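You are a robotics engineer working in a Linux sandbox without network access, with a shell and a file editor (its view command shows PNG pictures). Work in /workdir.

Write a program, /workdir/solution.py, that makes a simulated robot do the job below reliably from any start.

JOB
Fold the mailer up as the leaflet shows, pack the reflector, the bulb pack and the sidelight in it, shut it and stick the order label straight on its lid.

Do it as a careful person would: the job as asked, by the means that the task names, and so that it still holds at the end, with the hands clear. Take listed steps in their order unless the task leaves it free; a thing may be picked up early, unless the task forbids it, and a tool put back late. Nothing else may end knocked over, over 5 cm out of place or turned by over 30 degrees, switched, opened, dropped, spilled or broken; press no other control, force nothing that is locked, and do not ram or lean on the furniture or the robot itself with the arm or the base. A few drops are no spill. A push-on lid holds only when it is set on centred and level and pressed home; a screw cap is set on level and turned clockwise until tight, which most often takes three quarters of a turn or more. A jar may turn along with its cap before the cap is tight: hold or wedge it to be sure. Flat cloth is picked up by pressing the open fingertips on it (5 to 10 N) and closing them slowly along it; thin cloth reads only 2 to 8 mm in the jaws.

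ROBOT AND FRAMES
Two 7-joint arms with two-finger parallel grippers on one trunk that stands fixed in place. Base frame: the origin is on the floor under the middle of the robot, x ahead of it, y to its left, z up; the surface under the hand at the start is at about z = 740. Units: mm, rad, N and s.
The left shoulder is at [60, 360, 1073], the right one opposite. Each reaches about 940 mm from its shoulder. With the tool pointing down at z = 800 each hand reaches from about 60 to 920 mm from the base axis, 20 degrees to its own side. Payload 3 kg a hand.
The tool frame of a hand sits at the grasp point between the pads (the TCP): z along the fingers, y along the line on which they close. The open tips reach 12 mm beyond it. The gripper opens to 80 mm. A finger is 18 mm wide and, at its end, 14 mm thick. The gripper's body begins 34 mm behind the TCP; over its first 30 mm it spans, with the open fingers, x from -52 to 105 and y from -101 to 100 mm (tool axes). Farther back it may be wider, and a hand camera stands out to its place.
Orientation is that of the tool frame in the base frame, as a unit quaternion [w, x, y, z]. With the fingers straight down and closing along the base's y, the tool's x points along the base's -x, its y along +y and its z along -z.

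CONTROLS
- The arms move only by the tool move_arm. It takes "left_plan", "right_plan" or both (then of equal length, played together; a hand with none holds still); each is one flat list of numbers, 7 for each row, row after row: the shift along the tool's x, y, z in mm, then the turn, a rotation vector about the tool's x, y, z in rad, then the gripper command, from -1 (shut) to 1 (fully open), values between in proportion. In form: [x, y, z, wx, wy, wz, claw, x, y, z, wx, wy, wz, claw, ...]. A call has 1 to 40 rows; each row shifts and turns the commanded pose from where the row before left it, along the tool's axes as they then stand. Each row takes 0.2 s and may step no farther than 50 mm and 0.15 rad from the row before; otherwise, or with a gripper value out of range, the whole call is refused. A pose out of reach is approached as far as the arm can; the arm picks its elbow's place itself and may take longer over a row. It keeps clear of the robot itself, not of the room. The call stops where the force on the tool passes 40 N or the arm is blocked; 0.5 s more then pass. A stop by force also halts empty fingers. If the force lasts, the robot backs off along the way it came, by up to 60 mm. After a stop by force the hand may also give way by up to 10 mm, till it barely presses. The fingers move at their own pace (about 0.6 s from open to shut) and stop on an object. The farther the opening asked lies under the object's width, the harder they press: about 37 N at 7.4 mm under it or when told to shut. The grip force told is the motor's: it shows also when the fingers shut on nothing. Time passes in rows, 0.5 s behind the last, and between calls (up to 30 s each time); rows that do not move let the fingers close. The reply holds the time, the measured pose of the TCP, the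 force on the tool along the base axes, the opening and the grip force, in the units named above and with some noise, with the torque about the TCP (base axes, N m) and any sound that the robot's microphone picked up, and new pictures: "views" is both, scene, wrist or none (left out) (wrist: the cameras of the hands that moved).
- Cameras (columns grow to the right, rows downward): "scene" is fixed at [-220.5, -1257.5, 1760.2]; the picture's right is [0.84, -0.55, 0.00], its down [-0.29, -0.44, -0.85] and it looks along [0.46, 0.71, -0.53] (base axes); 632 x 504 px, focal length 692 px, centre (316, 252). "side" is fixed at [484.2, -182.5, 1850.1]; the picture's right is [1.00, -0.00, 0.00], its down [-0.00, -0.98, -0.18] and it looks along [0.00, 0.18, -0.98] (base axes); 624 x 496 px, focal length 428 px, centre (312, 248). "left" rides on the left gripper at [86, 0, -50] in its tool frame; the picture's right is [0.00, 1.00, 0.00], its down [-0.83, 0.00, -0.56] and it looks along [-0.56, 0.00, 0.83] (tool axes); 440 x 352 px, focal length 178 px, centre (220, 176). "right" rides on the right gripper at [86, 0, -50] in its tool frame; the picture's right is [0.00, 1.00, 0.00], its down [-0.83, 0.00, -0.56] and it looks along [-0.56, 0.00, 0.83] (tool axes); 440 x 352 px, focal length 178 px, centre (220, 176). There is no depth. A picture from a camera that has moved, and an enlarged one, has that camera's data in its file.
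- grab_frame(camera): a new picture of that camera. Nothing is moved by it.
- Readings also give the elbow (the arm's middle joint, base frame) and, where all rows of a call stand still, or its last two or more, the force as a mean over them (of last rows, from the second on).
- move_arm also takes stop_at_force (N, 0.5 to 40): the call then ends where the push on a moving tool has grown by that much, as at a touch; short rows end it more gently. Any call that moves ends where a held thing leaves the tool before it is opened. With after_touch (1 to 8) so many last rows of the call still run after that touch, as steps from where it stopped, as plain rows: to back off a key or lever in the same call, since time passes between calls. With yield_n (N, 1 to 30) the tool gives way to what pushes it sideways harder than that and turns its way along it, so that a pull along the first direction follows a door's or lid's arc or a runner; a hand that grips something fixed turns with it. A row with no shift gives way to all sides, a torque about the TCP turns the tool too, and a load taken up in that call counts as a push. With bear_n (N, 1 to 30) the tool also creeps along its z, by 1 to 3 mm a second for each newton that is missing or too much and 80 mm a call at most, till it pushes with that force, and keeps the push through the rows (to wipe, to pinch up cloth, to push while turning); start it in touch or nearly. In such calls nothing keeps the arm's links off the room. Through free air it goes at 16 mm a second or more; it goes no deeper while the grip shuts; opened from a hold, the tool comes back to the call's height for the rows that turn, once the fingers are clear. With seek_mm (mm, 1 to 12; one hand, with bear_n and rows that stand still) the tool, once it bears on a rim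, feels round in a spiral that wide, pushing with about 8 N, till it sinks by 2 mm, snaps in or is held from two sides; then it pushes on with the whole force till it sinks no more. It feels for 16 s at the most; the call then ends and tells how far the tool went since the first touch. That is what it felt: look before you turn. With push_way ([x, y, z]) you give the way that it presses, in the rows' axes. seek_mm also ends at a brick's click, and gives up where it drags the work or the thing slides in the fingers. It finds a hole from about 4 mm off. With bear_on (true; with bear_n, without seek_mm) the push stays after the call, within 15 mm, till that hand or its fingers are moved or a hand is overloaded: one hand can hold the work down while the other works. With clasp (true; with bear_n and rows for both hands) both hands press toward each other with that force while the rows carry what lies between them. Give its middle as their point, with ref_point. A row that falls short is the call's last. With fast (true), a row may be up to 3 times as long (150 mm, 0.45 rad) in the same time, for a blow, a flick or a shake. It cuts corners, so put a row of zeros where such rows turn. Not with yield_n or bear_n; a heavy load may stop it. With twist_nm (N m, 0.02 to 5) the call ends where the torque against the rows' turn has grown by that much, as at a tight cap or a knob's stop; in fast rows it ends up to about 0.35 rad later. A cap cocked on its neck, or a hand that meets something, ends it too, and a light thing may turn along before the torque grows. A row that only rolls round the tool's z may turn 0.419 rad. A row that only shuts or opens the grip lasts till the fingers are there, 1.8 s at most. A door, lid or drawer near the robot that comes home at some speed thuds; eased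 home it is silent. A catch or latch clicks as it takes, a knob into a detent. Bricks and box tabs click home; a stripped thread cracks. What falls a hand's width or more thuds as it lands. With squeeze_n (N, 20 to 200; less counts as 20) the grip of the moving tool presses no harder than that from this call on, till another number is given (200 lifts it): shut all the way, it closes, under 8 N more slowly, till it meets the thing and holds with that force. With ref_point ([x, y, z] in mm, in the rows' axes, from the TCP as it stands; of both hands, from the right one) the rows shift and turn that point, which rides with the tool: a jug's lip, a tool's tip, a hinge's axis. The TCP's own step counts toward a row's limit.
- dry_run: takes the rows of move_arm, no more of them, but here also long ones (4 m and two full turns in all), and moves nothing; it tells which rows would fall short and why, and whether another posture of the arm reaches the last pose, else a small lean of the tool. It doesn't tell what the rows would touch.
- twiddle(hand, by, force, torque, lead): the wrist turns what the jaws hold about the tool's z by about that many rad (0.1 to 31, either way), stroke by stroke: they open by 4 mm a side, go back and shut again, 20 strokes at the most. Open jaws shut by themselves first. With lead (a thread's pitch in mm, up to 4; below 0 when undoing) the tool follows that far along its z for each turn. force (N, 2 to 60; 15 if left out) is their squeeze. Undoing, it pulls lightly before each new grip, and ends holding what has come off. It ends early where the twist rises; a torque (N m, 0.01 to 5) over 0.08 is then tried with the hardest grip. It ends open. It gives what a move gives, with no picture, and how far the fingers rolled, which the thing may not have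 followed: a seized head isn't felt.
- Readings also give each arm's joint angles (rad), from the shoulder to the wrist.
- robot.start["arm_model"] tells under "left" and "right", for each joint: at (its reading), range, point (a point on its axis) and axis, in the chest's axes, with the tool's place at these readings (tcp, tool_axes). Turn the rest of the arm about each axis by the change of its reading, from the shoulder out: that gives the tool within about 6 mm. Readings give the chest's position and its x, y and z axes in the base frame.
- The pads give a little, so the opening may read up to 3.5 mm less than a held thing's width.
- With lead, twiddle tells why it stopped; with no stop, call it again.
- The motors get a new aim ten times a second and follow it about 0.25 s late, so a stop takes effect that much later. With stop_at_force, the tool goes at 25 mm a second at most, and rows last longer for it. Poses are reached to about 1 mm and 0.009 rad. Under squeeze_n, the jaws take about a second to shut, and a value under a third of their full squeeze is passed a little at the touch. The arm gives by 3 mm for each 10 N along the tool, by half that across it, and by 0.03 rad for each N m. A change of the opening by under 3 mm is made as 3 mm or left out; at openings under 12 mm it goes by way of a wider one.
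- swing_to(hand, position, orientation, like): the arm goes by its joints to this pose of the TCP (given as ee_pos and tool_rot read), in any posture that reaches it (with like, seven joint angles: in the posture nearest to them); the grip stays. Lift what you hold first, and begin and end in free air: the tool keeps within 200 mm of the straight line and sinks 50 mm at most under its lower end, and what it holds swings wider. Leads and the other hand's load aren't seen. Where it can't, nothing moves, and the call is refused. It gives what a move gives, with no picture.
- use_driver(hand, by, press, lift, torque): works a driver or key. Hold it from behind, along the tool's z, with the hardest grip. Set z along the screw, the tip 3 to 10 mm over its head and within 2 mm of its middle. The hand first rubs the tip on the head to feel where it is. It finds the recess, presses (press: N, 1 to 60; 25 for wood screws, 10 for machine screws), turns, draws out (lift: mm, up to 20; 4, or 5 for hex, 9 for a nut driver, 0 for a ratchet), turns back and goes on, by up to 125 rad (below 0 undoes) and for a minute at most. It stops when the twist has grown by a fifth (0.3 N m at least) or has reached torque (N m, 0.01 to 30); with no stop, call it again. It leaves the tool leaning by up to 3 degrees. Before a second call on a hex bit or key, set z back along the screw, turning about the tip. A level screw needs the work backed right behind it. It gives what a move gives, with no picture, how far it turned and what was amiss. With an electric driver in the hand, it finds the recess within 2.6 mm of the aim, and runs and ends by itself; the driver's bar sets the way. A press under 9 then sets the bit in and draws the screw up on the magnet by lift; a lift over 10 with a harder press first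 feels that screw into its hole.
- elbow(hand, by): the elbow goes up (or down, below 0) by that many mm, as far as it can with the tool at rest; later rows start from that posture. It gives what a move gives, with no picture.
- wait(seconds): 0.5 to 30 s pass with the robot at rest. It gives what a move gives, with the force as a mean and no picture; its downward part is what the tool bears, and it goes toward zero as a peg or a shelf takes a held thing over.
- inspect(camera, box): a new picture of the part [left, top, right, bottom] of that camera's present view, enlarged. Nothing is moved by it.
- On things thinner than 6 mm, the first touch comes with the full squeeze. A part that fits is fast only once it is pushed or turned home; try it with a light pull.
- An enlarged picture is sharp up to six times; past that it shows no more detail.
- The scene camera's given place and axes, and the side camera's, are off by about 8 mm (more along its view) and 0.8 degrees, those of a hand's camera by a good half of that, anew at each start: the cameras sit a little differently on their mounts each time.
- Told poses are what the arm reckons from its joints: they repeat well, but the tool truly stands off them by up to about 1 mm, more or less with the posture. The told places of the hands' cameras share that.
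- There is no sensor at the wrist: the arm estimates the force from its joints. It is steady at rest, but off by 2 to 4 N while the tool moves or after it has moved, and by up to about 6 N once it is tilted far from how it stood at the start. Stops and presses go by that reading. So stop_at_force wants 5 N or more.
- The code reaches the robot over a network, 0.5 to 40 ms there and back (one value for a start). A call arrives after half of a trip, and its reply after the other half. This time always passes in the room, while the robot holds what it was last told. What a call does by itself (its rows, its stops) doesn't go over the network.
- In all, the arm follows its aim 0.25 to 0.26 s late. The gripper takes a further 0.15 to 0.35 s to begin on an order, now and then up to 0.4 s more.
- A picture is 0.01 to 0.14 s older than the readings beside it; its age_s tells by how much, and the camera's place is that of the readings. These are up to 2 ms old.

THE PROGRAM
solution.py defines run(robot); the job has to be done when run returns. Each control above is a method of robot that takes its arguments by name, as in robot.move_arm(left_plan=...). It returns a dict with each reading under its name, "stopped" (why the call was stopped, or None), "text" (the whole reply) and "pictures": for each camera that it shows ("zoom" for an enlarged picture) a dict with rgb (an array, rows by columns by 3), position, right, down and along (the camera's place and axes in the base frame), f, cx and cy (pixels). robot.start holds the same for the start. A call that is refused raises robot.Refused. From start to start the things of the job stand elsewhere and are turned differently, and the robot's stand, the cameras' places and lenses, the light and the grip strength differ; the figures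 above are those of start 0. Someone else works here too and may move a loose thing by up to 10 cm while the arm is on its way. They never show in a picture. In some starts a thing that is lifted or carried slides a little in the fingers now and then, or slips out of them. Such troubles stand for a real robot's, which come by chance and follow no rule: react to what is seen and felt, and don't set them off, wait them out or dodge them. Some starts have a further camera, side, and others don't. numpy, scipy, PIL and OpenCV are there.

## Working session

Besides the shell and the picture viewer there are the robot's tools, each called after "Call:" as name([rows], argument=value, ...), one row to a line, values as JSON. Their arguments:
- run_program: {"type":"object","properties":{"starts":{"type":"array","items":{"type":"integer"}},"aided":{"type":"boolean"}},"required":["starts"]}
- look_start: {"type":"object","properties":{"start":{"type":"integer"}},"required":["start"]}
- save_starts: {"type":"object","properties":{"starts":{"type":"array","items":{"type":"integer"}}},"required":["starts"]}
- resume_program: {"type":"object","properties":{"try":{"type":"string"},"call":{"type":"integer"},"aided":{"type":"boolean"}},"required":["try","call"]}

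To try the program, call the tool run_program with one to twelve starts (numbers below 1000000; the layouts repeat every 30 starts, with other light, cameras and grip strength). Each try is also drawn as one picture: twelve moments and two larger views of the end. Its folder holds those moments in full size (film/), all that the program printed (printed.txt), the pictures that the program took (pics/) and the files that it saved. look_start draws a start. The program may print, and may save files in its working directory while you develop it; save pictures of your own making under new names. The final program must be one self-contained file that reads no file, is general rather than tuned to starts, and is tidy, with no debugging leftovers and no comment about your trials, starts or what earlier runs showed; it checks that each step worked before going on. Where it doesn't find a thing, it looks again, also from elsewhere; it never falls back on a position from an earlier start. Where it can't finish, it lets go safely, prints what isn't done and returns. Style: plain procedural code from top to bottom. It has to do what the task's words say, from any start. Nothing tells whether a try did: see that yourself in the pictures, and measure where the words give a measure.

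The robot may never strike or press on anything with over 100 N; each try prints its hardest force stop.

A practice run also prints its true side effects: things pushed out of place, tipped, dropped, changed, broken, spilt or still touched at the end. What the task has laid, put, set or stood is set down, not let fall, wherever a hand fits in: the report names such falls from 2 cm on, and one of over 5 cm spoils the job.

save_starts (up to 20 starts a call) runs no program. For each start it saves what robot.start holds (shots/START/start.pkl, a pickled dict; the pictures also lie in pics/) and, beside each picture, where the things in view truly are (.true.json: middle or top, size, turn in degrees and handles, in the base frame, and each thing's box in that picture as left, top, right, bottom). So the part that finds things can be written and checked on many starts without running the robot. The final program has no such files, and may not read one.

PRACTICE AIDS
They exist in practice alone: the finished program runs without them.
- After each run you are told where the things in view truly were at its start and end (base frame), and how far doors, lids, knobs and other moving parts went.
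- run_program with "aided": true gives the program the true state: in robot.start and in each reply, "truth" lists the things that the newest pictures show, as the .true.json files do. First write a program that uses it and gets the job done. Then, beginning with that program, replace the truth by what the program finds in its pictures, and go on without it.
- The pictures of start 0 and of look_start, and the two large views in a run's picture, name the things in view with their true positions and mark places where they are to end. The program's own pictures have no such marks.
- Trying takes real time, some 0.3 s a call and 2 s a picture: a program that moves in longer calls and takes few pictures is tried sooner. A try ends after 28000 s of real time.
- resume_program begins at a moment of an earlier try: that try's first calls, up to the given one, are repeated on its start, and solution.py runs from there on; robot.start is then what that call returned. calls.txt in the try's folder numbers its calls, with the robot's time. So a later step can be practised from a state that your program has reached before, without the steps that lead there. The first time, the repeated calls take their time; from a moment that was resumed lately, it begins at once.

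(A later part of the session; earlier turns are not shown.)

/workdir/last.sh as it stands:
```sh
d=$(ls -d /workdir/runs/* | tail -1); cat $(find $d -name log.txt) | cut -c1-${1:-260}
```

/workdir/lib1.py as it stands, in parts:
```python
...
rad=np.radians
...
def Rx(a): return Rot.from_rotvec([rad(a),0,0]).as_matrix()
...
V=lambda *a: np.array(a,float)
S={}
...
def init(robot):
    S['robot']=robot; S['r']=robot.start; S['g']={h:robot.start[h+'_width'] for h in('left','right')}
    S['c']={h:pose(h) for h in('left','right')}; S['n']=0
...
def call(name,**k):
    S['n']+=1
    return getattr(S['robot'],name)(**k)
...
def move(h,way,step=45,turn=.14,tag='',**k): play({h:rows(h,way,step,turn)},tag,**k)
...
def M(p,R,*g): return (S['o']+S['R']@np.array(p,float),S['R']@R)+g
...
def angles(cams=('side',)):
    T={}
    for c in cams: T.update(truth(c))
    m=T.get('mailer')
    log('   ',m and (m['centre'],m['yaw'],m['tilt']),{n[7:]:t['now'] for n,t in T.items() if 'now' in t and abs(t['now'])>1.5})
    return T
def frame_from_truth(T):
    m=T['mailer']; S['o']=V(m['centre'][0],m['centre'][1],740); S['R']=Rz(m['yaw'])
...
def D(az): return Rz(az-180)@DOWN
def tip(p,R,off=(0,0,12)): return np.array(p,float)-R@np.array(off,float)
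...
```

```bash
cd /workdir; cat lib1.py > solution.py; cat >> solution.py <<'E'
def run(robot):
    init(robot); frame_from_truth({t['name']:t for t in robot.start['truth']})
    RH=Rx(-25)@D(90)
    move('right',[M(tip((0,75,150),RH),RH,60),M(tip((0,75,14),RH),RH)])
    move('right',[M(tip((0,75,0),RH),RH)],step=1.5)
    R=D(0); off=(0,53.5*np.sign((R.T@V(0,1,0))[1]),12)
    P=lambda y,z: M(tip((30,y,z),R,off),R)
    move('left',[P(-130,100)+(80,),P(-120,6)])
    move('left',[P(-118,.3)],step=3)
    move('left',[P(-111.5,.3)],step=2)
    def arc(a):
        r=np.interp(a,[0,60,100,125,150],[60.5,60,59.5,61,63])
        return P(-51.5-r*np.cos(rad(a))+1.2*np.sin(rad(a)),1.5+r*np.sin(rad(a))-1.2*np.cos(rad(a)))
    a0=0
    for a in (30,60,81,99,120,135,144,150,156):
        move('left',[arc(x) for x in np.arange(a0+3,a+1,3)]); angles(); a0=a
    call('wait',seconds=10)
    p=S['c']['left']
    move('left',[P(-10,60),P(-60,80),P(-100,80)],step=10); angles()
    # flatten
    R=D(-90)
    move('left',[M(tip((30,-100,100),R),R,0),M(tip((30,-20,100),R),R),M(tip((30,-20,45),R),R)])
    def Q(a,r=45): return M(tip((30,-51.5-r*np.cos(rad(a))+4.5*np.sin(rad(a))+6,1.5+r*np.sin(rad(a))+4.5*np.cos(rad(a))-3),R),R)
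    for a,w in ((30,5),(10,5),(0,5),(0,30)):
        move('left',[Q(x) for x in np.arange(90,a-1,-10)]); angles()
        call('wait',seconds=w)
        move('left',[Q(x) for x in np.arange(a+10,91,10)]); angles()
E
```

```text
(no output)
```

Call:
run_program(starts=[13], aided=true)

```text
start 13: the program ran to its end; ended at 110 s after 47 calls; force stops 0; side effects: sp mailer back is still touched; picture: runs/017_start13/film.png
truly, at the start (base frame, mm): mailer middle [638.0, -58.0, 741.0], turned -180.0 degrees; reflector middle [595.0, 225.0, 748.0], turned 28.0 degrees; mailer inside top [638.0, -62.0, 743.0], turned -180.0 degrees; bulb pack middle [730.0, 257.0, 748.0], turned -164.0 degrees; sidelight middle [542.0, 378.0, 748.0], turned 48.0 degrees; order label middle [521.0, -472.0, 816.0], turned -78.0 degrees; mailer lid middle [638.0, -222.0, 741.0], turned to -0.0 degrees (shut 90.0, open 0.0); mailer right lid wing middle [538.0, -222.0, 741.0], turned to 0.0 degrees (shut 90.0, open 0.0); mailer tuck flap middle [638.0, -300.0, 741.0], turned to -0.0 degrees (shut 90.0, open 0.0); mailer back wall middle [638.0, -141.0, 741.0], turned to -0.0 degrees (shut 90.0, open 0.0); mailer right back ear middle [531.0, -140.0, 741.0], turned to 0.0 degrees (shut 90.0, open 0.0); mailer left lid wing middle [738.0, -222.0, 741.0], turned to 0.0 degrees (shut 90.0, open 0.0); mailer right front ear middle [531.0, 23.0, 741.0], turned to -0.0 degrees (shut 90.0, open 0.0); mailer left back ear middle [746.0, -139.0, 741.0], turned to 0.0 degrees (shut 90.0, open 0.0); mailer right outer wall middle [518.0, -58.0, 741.0], turned to -0.0 degrees (shut 90.0, open 0.0); label feeder middle [574.0, -461.0, 777.0], turned -78.0 degrees
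truly, at the end (base frame, mm): mailer middle [640.0, -61.0, 742.0], turned -180.0 degrees; reflector middle [595.0, 225.0, 748.0], turned 28.0 degrees; mailer inside top [640.0, -65.0, 743.0], turned -180.0 degrees; bulb pack middle [730.0, 257.0, 748.0], turned -164.0 degrees; sidelight middle [542.0, 378.0, 748.0], turned 48.0 degrees; order label middle [521.0, -472.0, 816.0], turned -78.0 degrees; mailer back wall middle [640.0, -144.0, 741.0], turned to 0.1 degrees (shut 90.0, open 0.0); mailer front wall middle [640.0, 19.0, 753.0], turned to 21.6 degrees (shut 90.0, open 0.0); mailer lid middle [640.0, -226.0, 742.0], turned to 0.1 degrees (shut 90.0, open 0.0); mailer right front ear middle [532.0, 18.0, 752.0], turned to -2.2 degrees (shut 90.0, open 0.0); mailer left back ear middle [747.0, -143.0, 742.0], turned to 0.1 degrees (shut 90.0, open 0.0); mailer right back ear middle [532.0, -143.0, 742.0], turned to 0.2 degrees (shut 90.0, open 0.0); mailer right outer wall middle [520.0, -62.0, 742.0], turned to 0.0 degrees (shut 90.0, open 0.0); mailer left lid wing middle [740.0, -225.0, 742.0], turned to 0.1 degrees (shut 90.0, open 0.0); mailer right wall top middle [485.0, -62.0, 742.0], turned to -0.0 degrees (shut 90.0, open 0.0); mailer left outer wall middle [760.0, -61.0, 742.0], turned to 0.0 degrees (shut 90.0, open 0.0)
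truly, parts that move: mailer lid turns from 90 (shut) to 0 (open) degrees: -0 at the start, -0 to 0.2 on the way, 0.1 at the end; mailer right lid wing turns from 90 (shut) to 0 (open) degrees: 0 at the start, 0 to 0.1 on the way, 0.1 at the end; mailer tuck flap turns from 90 (shut) to 0 (open) degrees: -0 at the start, -0 to -0 on the way, -0 at the end; mailer back wall turns from 90 (shut) to 0 (open) degrees: -0 at the start, -0 to 8.3 on the way, 0.1 at the end; mailer right back ear turns from 90 (shut) to 0 (open) degrees: 0 at the start, 0 to 0.2 on the way, 0.2 at the end; mailer left lid wing turns from 90 (shut) to 0 (open) degrees: 0 at the start, 0 to 0.1 on the way, 0.1 at the end; mailer right front ear turns from 90 (shut) to 0 (open) degrees: -0 at the start, -29.3 to -0 on the way, -2.2 at the end; mailer left back ear turns from 90 (shut) to 0 (open) degrees: 0 at the start, 0 to 0.1 on the way, 0.1 at the end
```

```bash
cd /workdir; sh last.sh | grep -v -E "^(left_|right_|chest)"
```

```text
#1  r p 0.1 80.5 24.6 | e -0.1 -0.4 0.3 | F -0.9 -1.2 -1.4 w60.0 
#2  r p -0.5 80.3 17.7 | e 0.5 -0.2 -6.8 | F 5.2 -0.2 14.9 w59.9 
#3  l p 30.6 -173.3 17.9 | e -0.6 -0.2 0.1 | F 1.0 -2.5 0.4 w80.0 
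#4  l p 30.3 -171.1 12.5 | e -0.3 -0.4 -0.2 | F 0.4 -0.6 1.8 w80.0 
#5  l p 30.0 -167.9 12.6 | e 0.0 2.9 -0.3 | F -0.5 -6.4 0.7 w79.3 
#6  l p 29.9 -163.0 42.0 | e 0.1 6.4 0.6 | F 1.1 -13.8 1.0 w78.4 
    ([639.0, -59.0, 749.0], -180.0, 8) {'back wall': 8.3, 'front wall': 4.9}
#8  l p 29.3 -136.7 65.8 | e 0.7 2.7 -0.9 | F 0.5 -7.1 3.4 w79.4 
    ([640.0, -62.0, 742.0], -180.0, 0) {'front wall': 55.9}
#10  l p 29.1 -114.7 74.7 | e 0.9 1.5 -2.4 | F -2.4 -5.8 4.7 w79.6 
    ([640.0, -62.0, 741.0], -180.0, 0) {'front wall': 78.2}
#12  l p 29.1 -95.2 75.2 | e 0.9 0.7 -2.7 | F -2.4 -3.6 5.0 w79.7 
    ([640.0, -62.0, 741.0], -180.0, 0) {'front wall': 96.2}
#14  l p 29.1 -73.6 69.3 | e 0.9 -0.0 -2.6 | F -0.8 -3.4 5.2 w79.9 
    ([640.0, -62.0, 741.0], -180.0, 0) {'front wall': 117.0}
#16  l p 29.1 -59.7 60.3 | e 0.9 -0.8 -2.3 | F -0.5 1.0 4.0 w80.0 
    ([640.0, -62.0, 741.0], -180.0, 0) {'front wall': 132.3}
#18  l p 28.9 -54.5 54.6 | e 1.1 0.8 -3.4 | F 0.2 -4.9 5.8 w79.6 
    ([640.0, -62.0, 741.0], -180.0, 0) {'front wall': 138.8, 'right front ear': -3.6, 'left front ear': -3.6}
#20  l p 29.0 -51.9 51.1 | e 1.0 2.1 -5.1 | F -0.3 -7.6 9.3 w79.1 
    ([640.0, -62.0, 741.0], -180.0, 0) {'front wall': 142.2, 'right front ear': -9.2, 'left front ear': -9.2}
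#22  l p 28.5 -49.7 47.3 | e 1.5 2.7 -7.1 | F 2.6 -9.9 12.8 w79.0 
    ([640.0, -62.0, 741.0], -180.0, 0) {'front wall': 145.5, 'right front ear': -17.0, 'left front ear': -17.0}
#25  l p 30.1 -153.9 91.3 | e -0.1 0.4 0.7 | F -1.3 -1.1 -1.6 w80.0 
    ([640.0, -62.0, 741.0], -180.0, 0) {'front wall': 88.6, 'right front ear': -13.6}
#27  l p 30.5 -19.3 57.1 | e -0.5 -0.7 -0.1 | F 0.8 -0.3 0.8 w0.0 
#28  l p 30.9 -81.9 37.5 | e -0.9 -0.3 -0.6 | F 1.9 -0.7 2.5 w0.0 
    ([640.0, -62.0, 742.0], -180.0, 0) {'front wall': 26.1, 'right front ear': -3.0, 'left front ear': -3.0}
#31  l p 30.3 -41.2 55.5 | e -0.3 0.2 0.0 | F -0.2 -0.4 0.9 w0.0 
    ([640.0, -62.0, 742.0], -180.0, 0) {'front wall': 49.1, 'right front ear': -6.5}
#33  l p 30.6 -89.1 22.9 | e -0.6 0.1 -0.2 | F -0.5 0.2 2.0 w0.0 
    ([640.0, -62.0, 741.0], -180.0, 0) {'front wall': 8.3}
#36  l p 30.9 -40.8 55.2 | e -0.9 -0.2 0.3 | F 0.4 -1.2 -0.3 w0.0 
    ([640.0, -61.0, 742.0], -180.0, 0) {'front wall': 31.4, 'right front ear': -3.5}
#38  l p 30.3 -90.5 15.5 | e -0.3 0.0 -0.5 | F 0.5 -0.3 1.8 w0.0 
    ([640.0, -61.0, 741.0], -180.0, 0) {}
#41  l p 29.9 -41.2 55.4 | e 0.1 0.2 0.1 | F 1.3 -3.0 1.0 w0.0 
    ([640.0, -61.0, 742.0], -180.0, 0) {'front wall': 22.6, 'right front ear': -2.4}
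#43  l p 30.2 -90.9 15.5 | e -0.2 0.4 -0.5 | F 0.9 -1.3 3.6 w0.0 
    ([640.0, -61.0, 741.0], -180.0, 0) {}
#46  l p 30.3 -41.4 55.4 | e -0.3 0.4 0.1 | F -0.4 0.5 2.0 w0.0 
    ([640.0, -61.0, 742.0], -180.0, 0) {'front wall': 21.6, 'right front ear': -2.2}
```

```bash
cd /workdir; ls; cat lib1.py; cat last.sh; ls runs
```

```text
last.sh
lib0.py
lib1.py
mont.py
pics
rect.py
runs
shots
solution.py
start0
tmp
import numpy as np
from scipy.spatial.transform import Rotation as Rot
rad=np.radians
def q2R(q): return Rot.from_quat([q[1],q[2],q[3],q[0]]).as_matrix()
def R2q(R):
    q=Rot.from_matrix(R).as_quat(); return [float(q[3]),float(q[0]),float(q[1]),float(q[2])]
def Rz(a): return Rot.from_rotvec([0,0,rad(a)]).as_matrix()
def Ry(a): return Rot.from_rotvec([0,rad(a),0]).as_matrix()
def Rx(a): return Rot.from_rotvec([rad(a),0,0]).as_matrix()
DOWN=np.diag([-1.,1,-1])
V=lambda *a: np.array(a,float)
S={}
LOG=open('log.txt','w')
def log(*a): print(*a,file=LOG,flush=True)
def init(robot):
    S['robot']=robot; S['r']=robot.start; S['g']={h:robot.start[h+'_width'] for h in('left','right')}
    S['c']={h:pose(h) for h in('left','right')}; S['n']=0
def pose(h): return np.array(S['r'][h+'_ee_pos']),q2R(S['r'][h+'_tool_rot'])
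def rows(h,way,step,turn):
    p0,R0=S['c'][h]; out=[]; g=S['g'][h]
    for w in way:
        p1,R1=w[0],w[1]
        if len(w)>2: g=w[2]
        rv=Rot.from_matrix(R0.T@R1).as_rotvec()
        n=int(max(1,np.ceil(np.linalg.norm(p1-p0)/step-1e-6),np.ceil(np.linalg.norm(rv)/turn)))
        R=R0
        for i in range(n):
            row=[float(v) for v in list(R.T@(p1-p0)/n)+list(rv/n)+[np.clip(g/40-1,-1,1)]]
            R=R@Rot.from_rotvec(rv/n).as_matrix()
            out.append((row,p0+(p1-p0)*(i+1)/n,R,g))
        p0,R0=p1,R1
    return out
def note(h,tag=''):
    r=S['r']; p,R=pose(h)
    ex=[l for l in r['text'].split('\n') if not (l.startswith(('left_','right_','chest','t:','truth','stopped in','stops so')) or 'allow a turn' in l)]
    q=S['R'].T@(p-S['o']); F=S['R'].T@np.array(r[h+'_contact_force']); e=S['R'].T@(S['c'][h][0]-p)
    f=lambda v:' '.join('%.1f'%x for x in v)
    log(f"#{S['n']} {tag} {h[0]} p {f(q)} | e {f(e)} | F {f(F)} w{r[h+'_width']}",(r['stopped'] or '')[:75],*[e[:200] for e in ex])
def call(name,**k):
    S['n']+=1
    return getattr(S['robot'],name)(**k)
def play(plans,tag='',**k):
    n=max(len(v) for v in plans.values())
    for h,v in plans.items():
        while len(v)<n: v.append(([0]*6+[v[-1][0][6]],)+v[-1][1:])
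    for i in range(0,n,40):
        r=S['r']=call('move_arm',**{h+'_plan':sum([x[0] for x in v[i:i+40]],[]) for h,v in plans.items()},**k)
        for h,v in plans.items():
            last=v[i:i+40][-1]; S['g'][h]=last[3]
            if r['stopped'] and "row's line" in r['stopped']:
                j=i+int(r['stopped'].split('row ')[1].split()[0])-1
                a=v[j-1][1] if j>i else S['c'][h][0]; d=v[j][1]-a
                S['c'][h]=(a+d*((pose(h)[0]-a)@d)/max(d@d,1e-9),v[j][2])
            elif r['stopped'] or 'out of reach' in r['text'] or 'bear_n' in k: S['c'][h]=pose(h)
            else: S['c'][h]=last[1:3]
        if r['stopped']: break
    for h in plans: note(h,tag)
def move(h,way,step=45,turn=.14,tag='',**k): play({h:rows(h,way,step,turn)},tag,**k)
def still(h,n=2,tag='',**k): move(h,[S['c'][h]]*n,tag=tag,**k)
def M(p,R,*g): return (S['o']+S['R']@np.array(p,float),S['R']@R)+g
def truth(cam='side'):
    r=call('grab_frame',camera=cam)
    T={t['name']:t for t in r.get('truth',[])}
    return T
def angles(cams=('side',)):
    T={}
    for c in cams: T.update(truth(c))
    m=T.get('mailer')
    log('   ',m and (m['centre'],m['yaw'],m['tilt']),{n[7:]:t['now'] for n,t in T.items() if 'now' in t and abs(t['now'])>1.5})
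    return T
def frame_from_truth(T):
    m=T['mailer']; S['o']=V(m['centre'][0],m['centre'][1],740); S['R']=Rz(m['yaw'])
def zoom_at(cam,P,half):
    c=S['robot'].start['pictures'][cam]
    d=np.array(P,float)-np.array(c['position']); z=d@np.array(c['along'])
    u=c['cx']+c['f']*(d@np.array(c['right']))/z; v=c['cy']+c['f']*(d@np.array(c['down']))/z
    r=c['f']*half/z; H,W=c['rgb'].shape[:2]
    return call('inspect',camera=cam,box=[float(b) for b in [max(0,u-r*1.25),max(0,v-r),min(W,u+r*1.25),min(H,v+r)]])
# tool down in the mailer frame, camera side pointing to azimuth az (deg)
def D(az): return Rz(az-180)@DOWN
def tip(p,R,off=(0,0,12)): return np.array(p,float)-R@np.array(off,float)
def drag(h,o,yaw,at=(0,30)):
    R=D(-90)
    move(h,[M((at[0],at[1],150),R,80),M(tip((at[0],at[1],8),R),R)])
    move(h,[M(tip((at[0],at[1],0),R),R)],step=2)
    S['o']=V(o[0],o[1],740); S['R']=Rz(yaw)
    move(h,[M(tip((at[0],at[1],0),R),R)],step=15,turn=.08); still(h)
    move(h,[M(tip((at[0],at[1],8),R),R)],step=4)
    move(h,[M(tip((at[0],at[1],100),R),R)])
def park(h):
    move(h,[(pose(h)[0]+V(0,0,60),S['c'][h][1]),(V(480,330 if h=='left' else -380,1000),DOWN)])
d=$(ls -d /workdir/runs/* | tail -1); cat $(find $d -name log.txt) | cut -c1-${1:-260}
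002_start0
003_start0
004_start16
005_start0
006_start16
007_start16
008_start16
009_start4
010_start4
011_start4
012_start13
013_start13
014_start13
015_start13
016_start13
017_start13
```

```bash
cd /workdir; cat rect.py; cat mont.py; sed -n '/^def run/,$p' solution.py; cat shots/0/pics/*side*.true.json | head -c 5000; nproc; free -g
```

```text
import numpy as np, json, cv2
from PIL import Image
def load(p):
    c=json.load(open(p.replace('.png','.json'))); c['rgb']=np.array(Image.open(p).convert('RGB')); return c
def proj(c,P):
    d=np.asarray(P,float)-np.array(c['position']); z=d@np.array(c['along'])
    return np.stack([c['cx']+c['f']*(d@np.array(c['right']))/z,c['cy']+c['f']*(d@np.array(c['down']))/z],-1)
def rect(c,o,yaw,xr,yr,s=3,z=None):
    xs=np.arange(xr[0],xr[1],1/s); ys=np.arange(yr[1],yr[0],-1/s)
    X,Y=np.meshgrid(xs,ys); ca,sa=np.cos(yaw),np.sin(yaw)
    P=np.stack([o[0]+ca*X-sa*Y,o[1]+sa*X+ca*Y,np.full_like(X,o[2])],-1)
    uv=(proj(c,P)-0.5).astype(np.float32)
    return cv2.remap(c['rgb'],uv[...,0],uv[...,1],cv2.INTER_CUBIC)
def grid(im,xr,yr,s,step=20):
    im=im.copy()
    for x in range(int(np.ceil(xr[0]/step))*step,int(xr[1]),step):
        u=int((x-xr[0])*s); im[::4,u]=(255,255,0); cv2.putText(im,str(x),(u+2,12),0,0.4,(255,255,255),1)
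    for y in range(int(np.ceil(yr[0]/step))*step,int(yr[1]),step):
        v=min(int((yr[1]-y)*s),im.shape[0]-1); im[v,::4]=(255,255,0); cv2.putText(im,str(y),(2,v-2),0,0.4,(255,255,255),1)
    return im
import sys
from PIL import Image, ImageDraw
def mont(files,out,cols=3,w=None):
    ims=[Image.open(f).convert('RGB') for f in files]
    if w: ims=[im.resize((w,int(im.height*w/im.width)),Image.LANCZOS) for im in ims]
    cw=max(i.width for i in ims); ch=max(i.height for i in ims)
    rows=(len(ims)+cols-1)//cols
    W=Image.new('RGB',(cw*cols,ch*rows))
    d=ImageDraw.Draw(W)
    for i,im in enumerate(ims):
        W.paste(im,((i%cols)*cw,(i//cols)*ch)); d.text(((i%cols)*cw+3,(i//cols)*ch+3),files[i].split('/')[-1],fill=(255,255,0))
    W.save(out)
if __name__=='__main__':
    mont(sys.argv[4:],sys.argv[1],int(sys.argv[2]),int(sys.argv[3]) or None)
def run(robot):
    init(robot); frame_from_truth({t['name']:t for t in robot.start['truth']})
    RH=Rx(-25)@D(90)
    move('right',[M(tip((0,75,150),RH),RH,60),M(tip((0,75,14),RH),RH)])
    move('right',[M(tip((0,75,0),RH),RH)],step=1.5)
    R=D(0); off=(0,53.5*np.sign((R.T@V(0,1,0))[1]),12)
    P=lambda y,z: M(tip((30,y,z),R,off),R)
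    move('left',[P(-130,100)+(80,),P(-120,6)])
    move('left',[P(-118,.3)],step=3)
    move('left',[P(-111.5,.3)],step=2)
    def arc(a):
        r=np.interp(a,[0,60,100,125,150],[60.5,60,59.5,61,63])
        return P(-51.5-r*np.cos(rad(a))+1.2*np.sin(rad(a)),1.5+r*np.sin(rad(a))-1.2*np.cos(rad(a)))
    a0=0
    for a in (30,60,81,99,120,135,144,150,156):
        move('left',[arc(x) for x in np.arange(a0+3,a+1,3)]); angles(); a0=a
    call('wait',seconds=10)
    p=S['c']['left']
    move('left',[P(-10,60),P(-60,80),P(-100,80)],step=10); angles()
    # flatten
    R=D(-90)
    move('left',[M(tip((30,-100,100),R),R,0),M(tip((30,-20,100),R),R),M(tip((30,-20,45),R),R)])
    def Q(a,r=45): return M(tip((30,-51.5-r*np.cos(rad(a))+4.5*np.sin(rad(a))+6,1.5+r*np.sin(rad(a))+4.5*np.cos(rad(a))-3),R),R)
    for a,w in ((30,5),(10,5),(0,5),(0,30)):
        move('left',[Q(x) for x in np.arange(90,a-1,-10)]); angles()
        call('wait',seconds=w)
        move('left',[Q(x) for x in np.arange(a+10,91,10)]); angles()
{"time_s": 0.0, "things": [{"name": "mailer", "centre": [680.0, -102.0, 741.0], "size": [176.0, 103.0, 3.0], "yaw": 58.0, "tilt": 0, "foot_top_z": [740.0, 743.0], "box": [355, 252, 424, 330]}, {"name": "reflector", "centre": [828.0, 241.0, 748.0], "size": [90.0, 36.0, 16.0], "yaw": -78.0, "tilt": 0, "foot_top_z": [740.0, 756.0], "box": [430, 148, 451, 181]}, {"name": "mailer inside", "top": [676.0, -99.0, 743.0], "size": [132.0, 76.0], "yaw": 58.0}, {"name": "bulb pack", "centre": [605.0, 161.0, 748.0], "size": [70.0, 44.0, 16.0], "yaw": 3.0, "tilt": 0, "foot_top_z": [740.0, 756.0], "box": [346, 183, 373, 202]}, {"name": "sidelight", "centre": [576.0, 297.0, 748.0], "size": [70.0, 36.0, 16.0], "yaw": 163.0, "tilt": 0, "foot_top_z": [740.0, 756.0], "box": [336, 137, 361, 154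]}, {"name": "order label", "centre": [521.0, -353.0, 816.0], "size": [76.0, 58.0, 0.0], "yaw": -121.0, "tilt": 0, "foot_top_z": [815.0, 816.0], "box": [324, 379, 349, 417]}, {"name": "mailer right lid wing", "centre": [593.0, 70.0, 741.0], "handles": [[596.0, 95.0, 741.0]], "moves": "turns", "axis": [0.85, -0.53, 0.0], "pivot": [582.0, 50.0, 741.0], "now": 0.0, "shut_open": [90.0, 0.0], "box": [337, 212, 368, 242]}, {"name": "mailer right back ear", "centre": [667.0, 33.0, 741.0], "handles": [[679.0, 45.0, 741.0]], "moves": "turns", "axis": [0.85, -0.53, 0.0], "pivot": [653.0, 15.0, 741.0], "now": 0.0, "shut_open": [90.0, 0.0], "box": [369, 229, 396, 252]}, {"name": "mailer right inner wall", "centre": [779.0, 59.0, 741.0], "handles": [[791.0, 79.0, 741.0]], "moves": "turns", "axis": [0.85, -0.53, 0.0], "pivot": [763.0, 33.0, 741.0], "now": -0.0, "shut_open": [90.0, 0.0], "box": [404, 212, 446, 249]}, {"name": "label feeder", "centre": [567.0, -380.0, 777.0], "size": [120.0, 118.0, 75.0], "yaw": -121.0, "tilt": 0, "foot_top_z": [740.0, 815.0], "box": [318, 371, 384, 444]}, {"name": "mailer left back ear", "centre": [554.0, -150.0, 741.0], "handles": [[548.0, -166.0, 741.0]], "moves": "turns", "axis": [-0.85, 0.53, 0.0], "pivot": [564.0, -130.0, 741.0], "now": 0.0, "shut_open": [90.0, 0.0], "box": [332, 296, 355, 322]}, {"name": "mailer left inner wall", "centre": [580.0, -262.0, 741.0], "handles": [[568.0, -282.0, 741.0]], "moves": "turns", "axis": [-0.85, 0.53, 0.0], "pivot": [597.0, -236.0, 741.0], "now": -0.0, "shut_open": [90.0, 0.0], "box": [339, 333, 375, 374]}, {"name": "mailer right wall top", "centre": [761.0, 30.0, 741.0], "moves": "turns", "axis": [0.85, -0.53, 0.0], "pivot": [759.0, 27.0, 741.0], "now": -0.0, "shut_open": [90.0, 0.0], "box": [403, 230, 436,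 251]}, {"name": "mailer left wall top", "centre": [598.0, -233.0, 741.0], "moves": "turns", "axis": [-0.85, 0.53, 0.0], "pivot": [600.0, -230.0, 741.0], "now": -0.0, "shut_open": [90.0, 0.0], "box": [343, 331, 376, 353]}, {"name": "mailer left lid wing", "centre": [487.0, -100.0, 741.0], "handles": [[467.0, -115.0, 741.0]], "moves": "turns", "axis": [-0.85, 0.53, 0.0], "pivot": [501.0, -81.0, 741.0], "now": 0.0, "shut_open": [90.0, 0.0], "box": [303, 274, 335, 301]}, {"name": "mailer tuck flap", "centre": [474.0, 26.0, 741.0], "handles": [[457.0, 36.0, 741.0]], "moves": "turns", "axis": [0.53, 0.85, 0.0], "pivot": [498.0, 11.0, 741.0], "now": -0.0, "shut_open": [90.0, 0.0], "box": [290, 217, 334, 271]}]}2
               total        used        free      shared  buff/cache   available
Mem:               3           0           3           0           0           3
Swap:              0           0           0
```

View /workdir/start0/pics/000_scene.png

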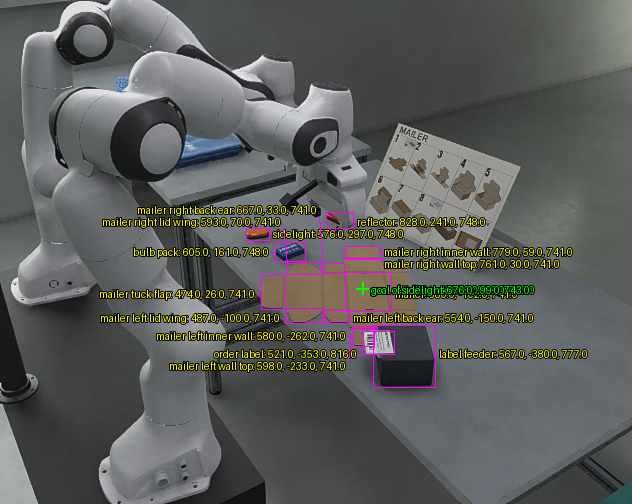

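View /workdir/runs/002_start0/pics/005_zoom.png

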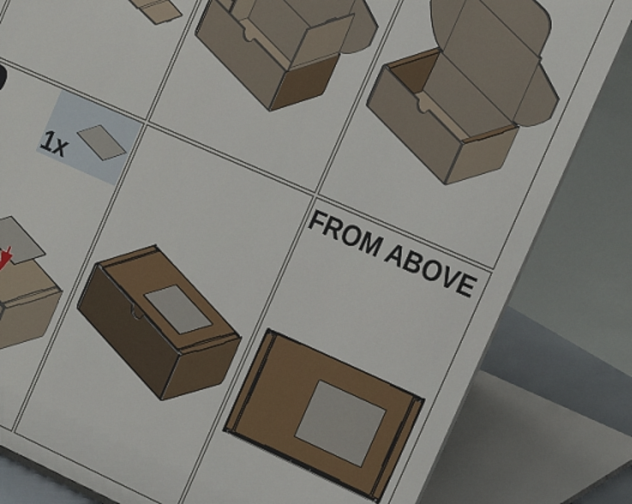

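```bash
cd /workdir; ls runs/002_start0/pics runs/003_start0/pics runs/004_start16/pics | grep png; ls shots/0/pics; ls tmp
```

```text
000_left.png
000_right.png
000_scene.png
000_side.png
001_zoom.png
002_zoom.png
003_zoom.png
004_zoom.png
005_zoom.png
006_zoom.png
007_zoom.png
008_zoom.png
000_left.png
000_right.png
000_scene.png
000_side.png
002_right.png
002_scene.png
003_zoom.png
004_zoom.png
005_zoom.png
006_zoom.png
007_zoom.png
008_zoom.png
009_zoom.png
010_right.png
010_scene.png
011_zoom.png
012_zoom.png
013_zoom.png
014_zoom.png
015_zoom.png
000_left.png
000_right.png
000_scene.png
000_side.png
005_right.png
006_zoom.png
007_zoom.png
010_zoom.png
011_zoom.png
013_zoom.png
017_right.png
017_scene.png
000_left.json
000_left.png
000_left.true.json
000_right.json
000_right.png
000_right.true.json
000_scene.json
000_scene.png
000_scene.true.json
000_side.json
000_side.png
000_side.true.json
a.png
g0.png
g1.png
g2.png
g3.png
g4.png
leaf.png
sides.png
```

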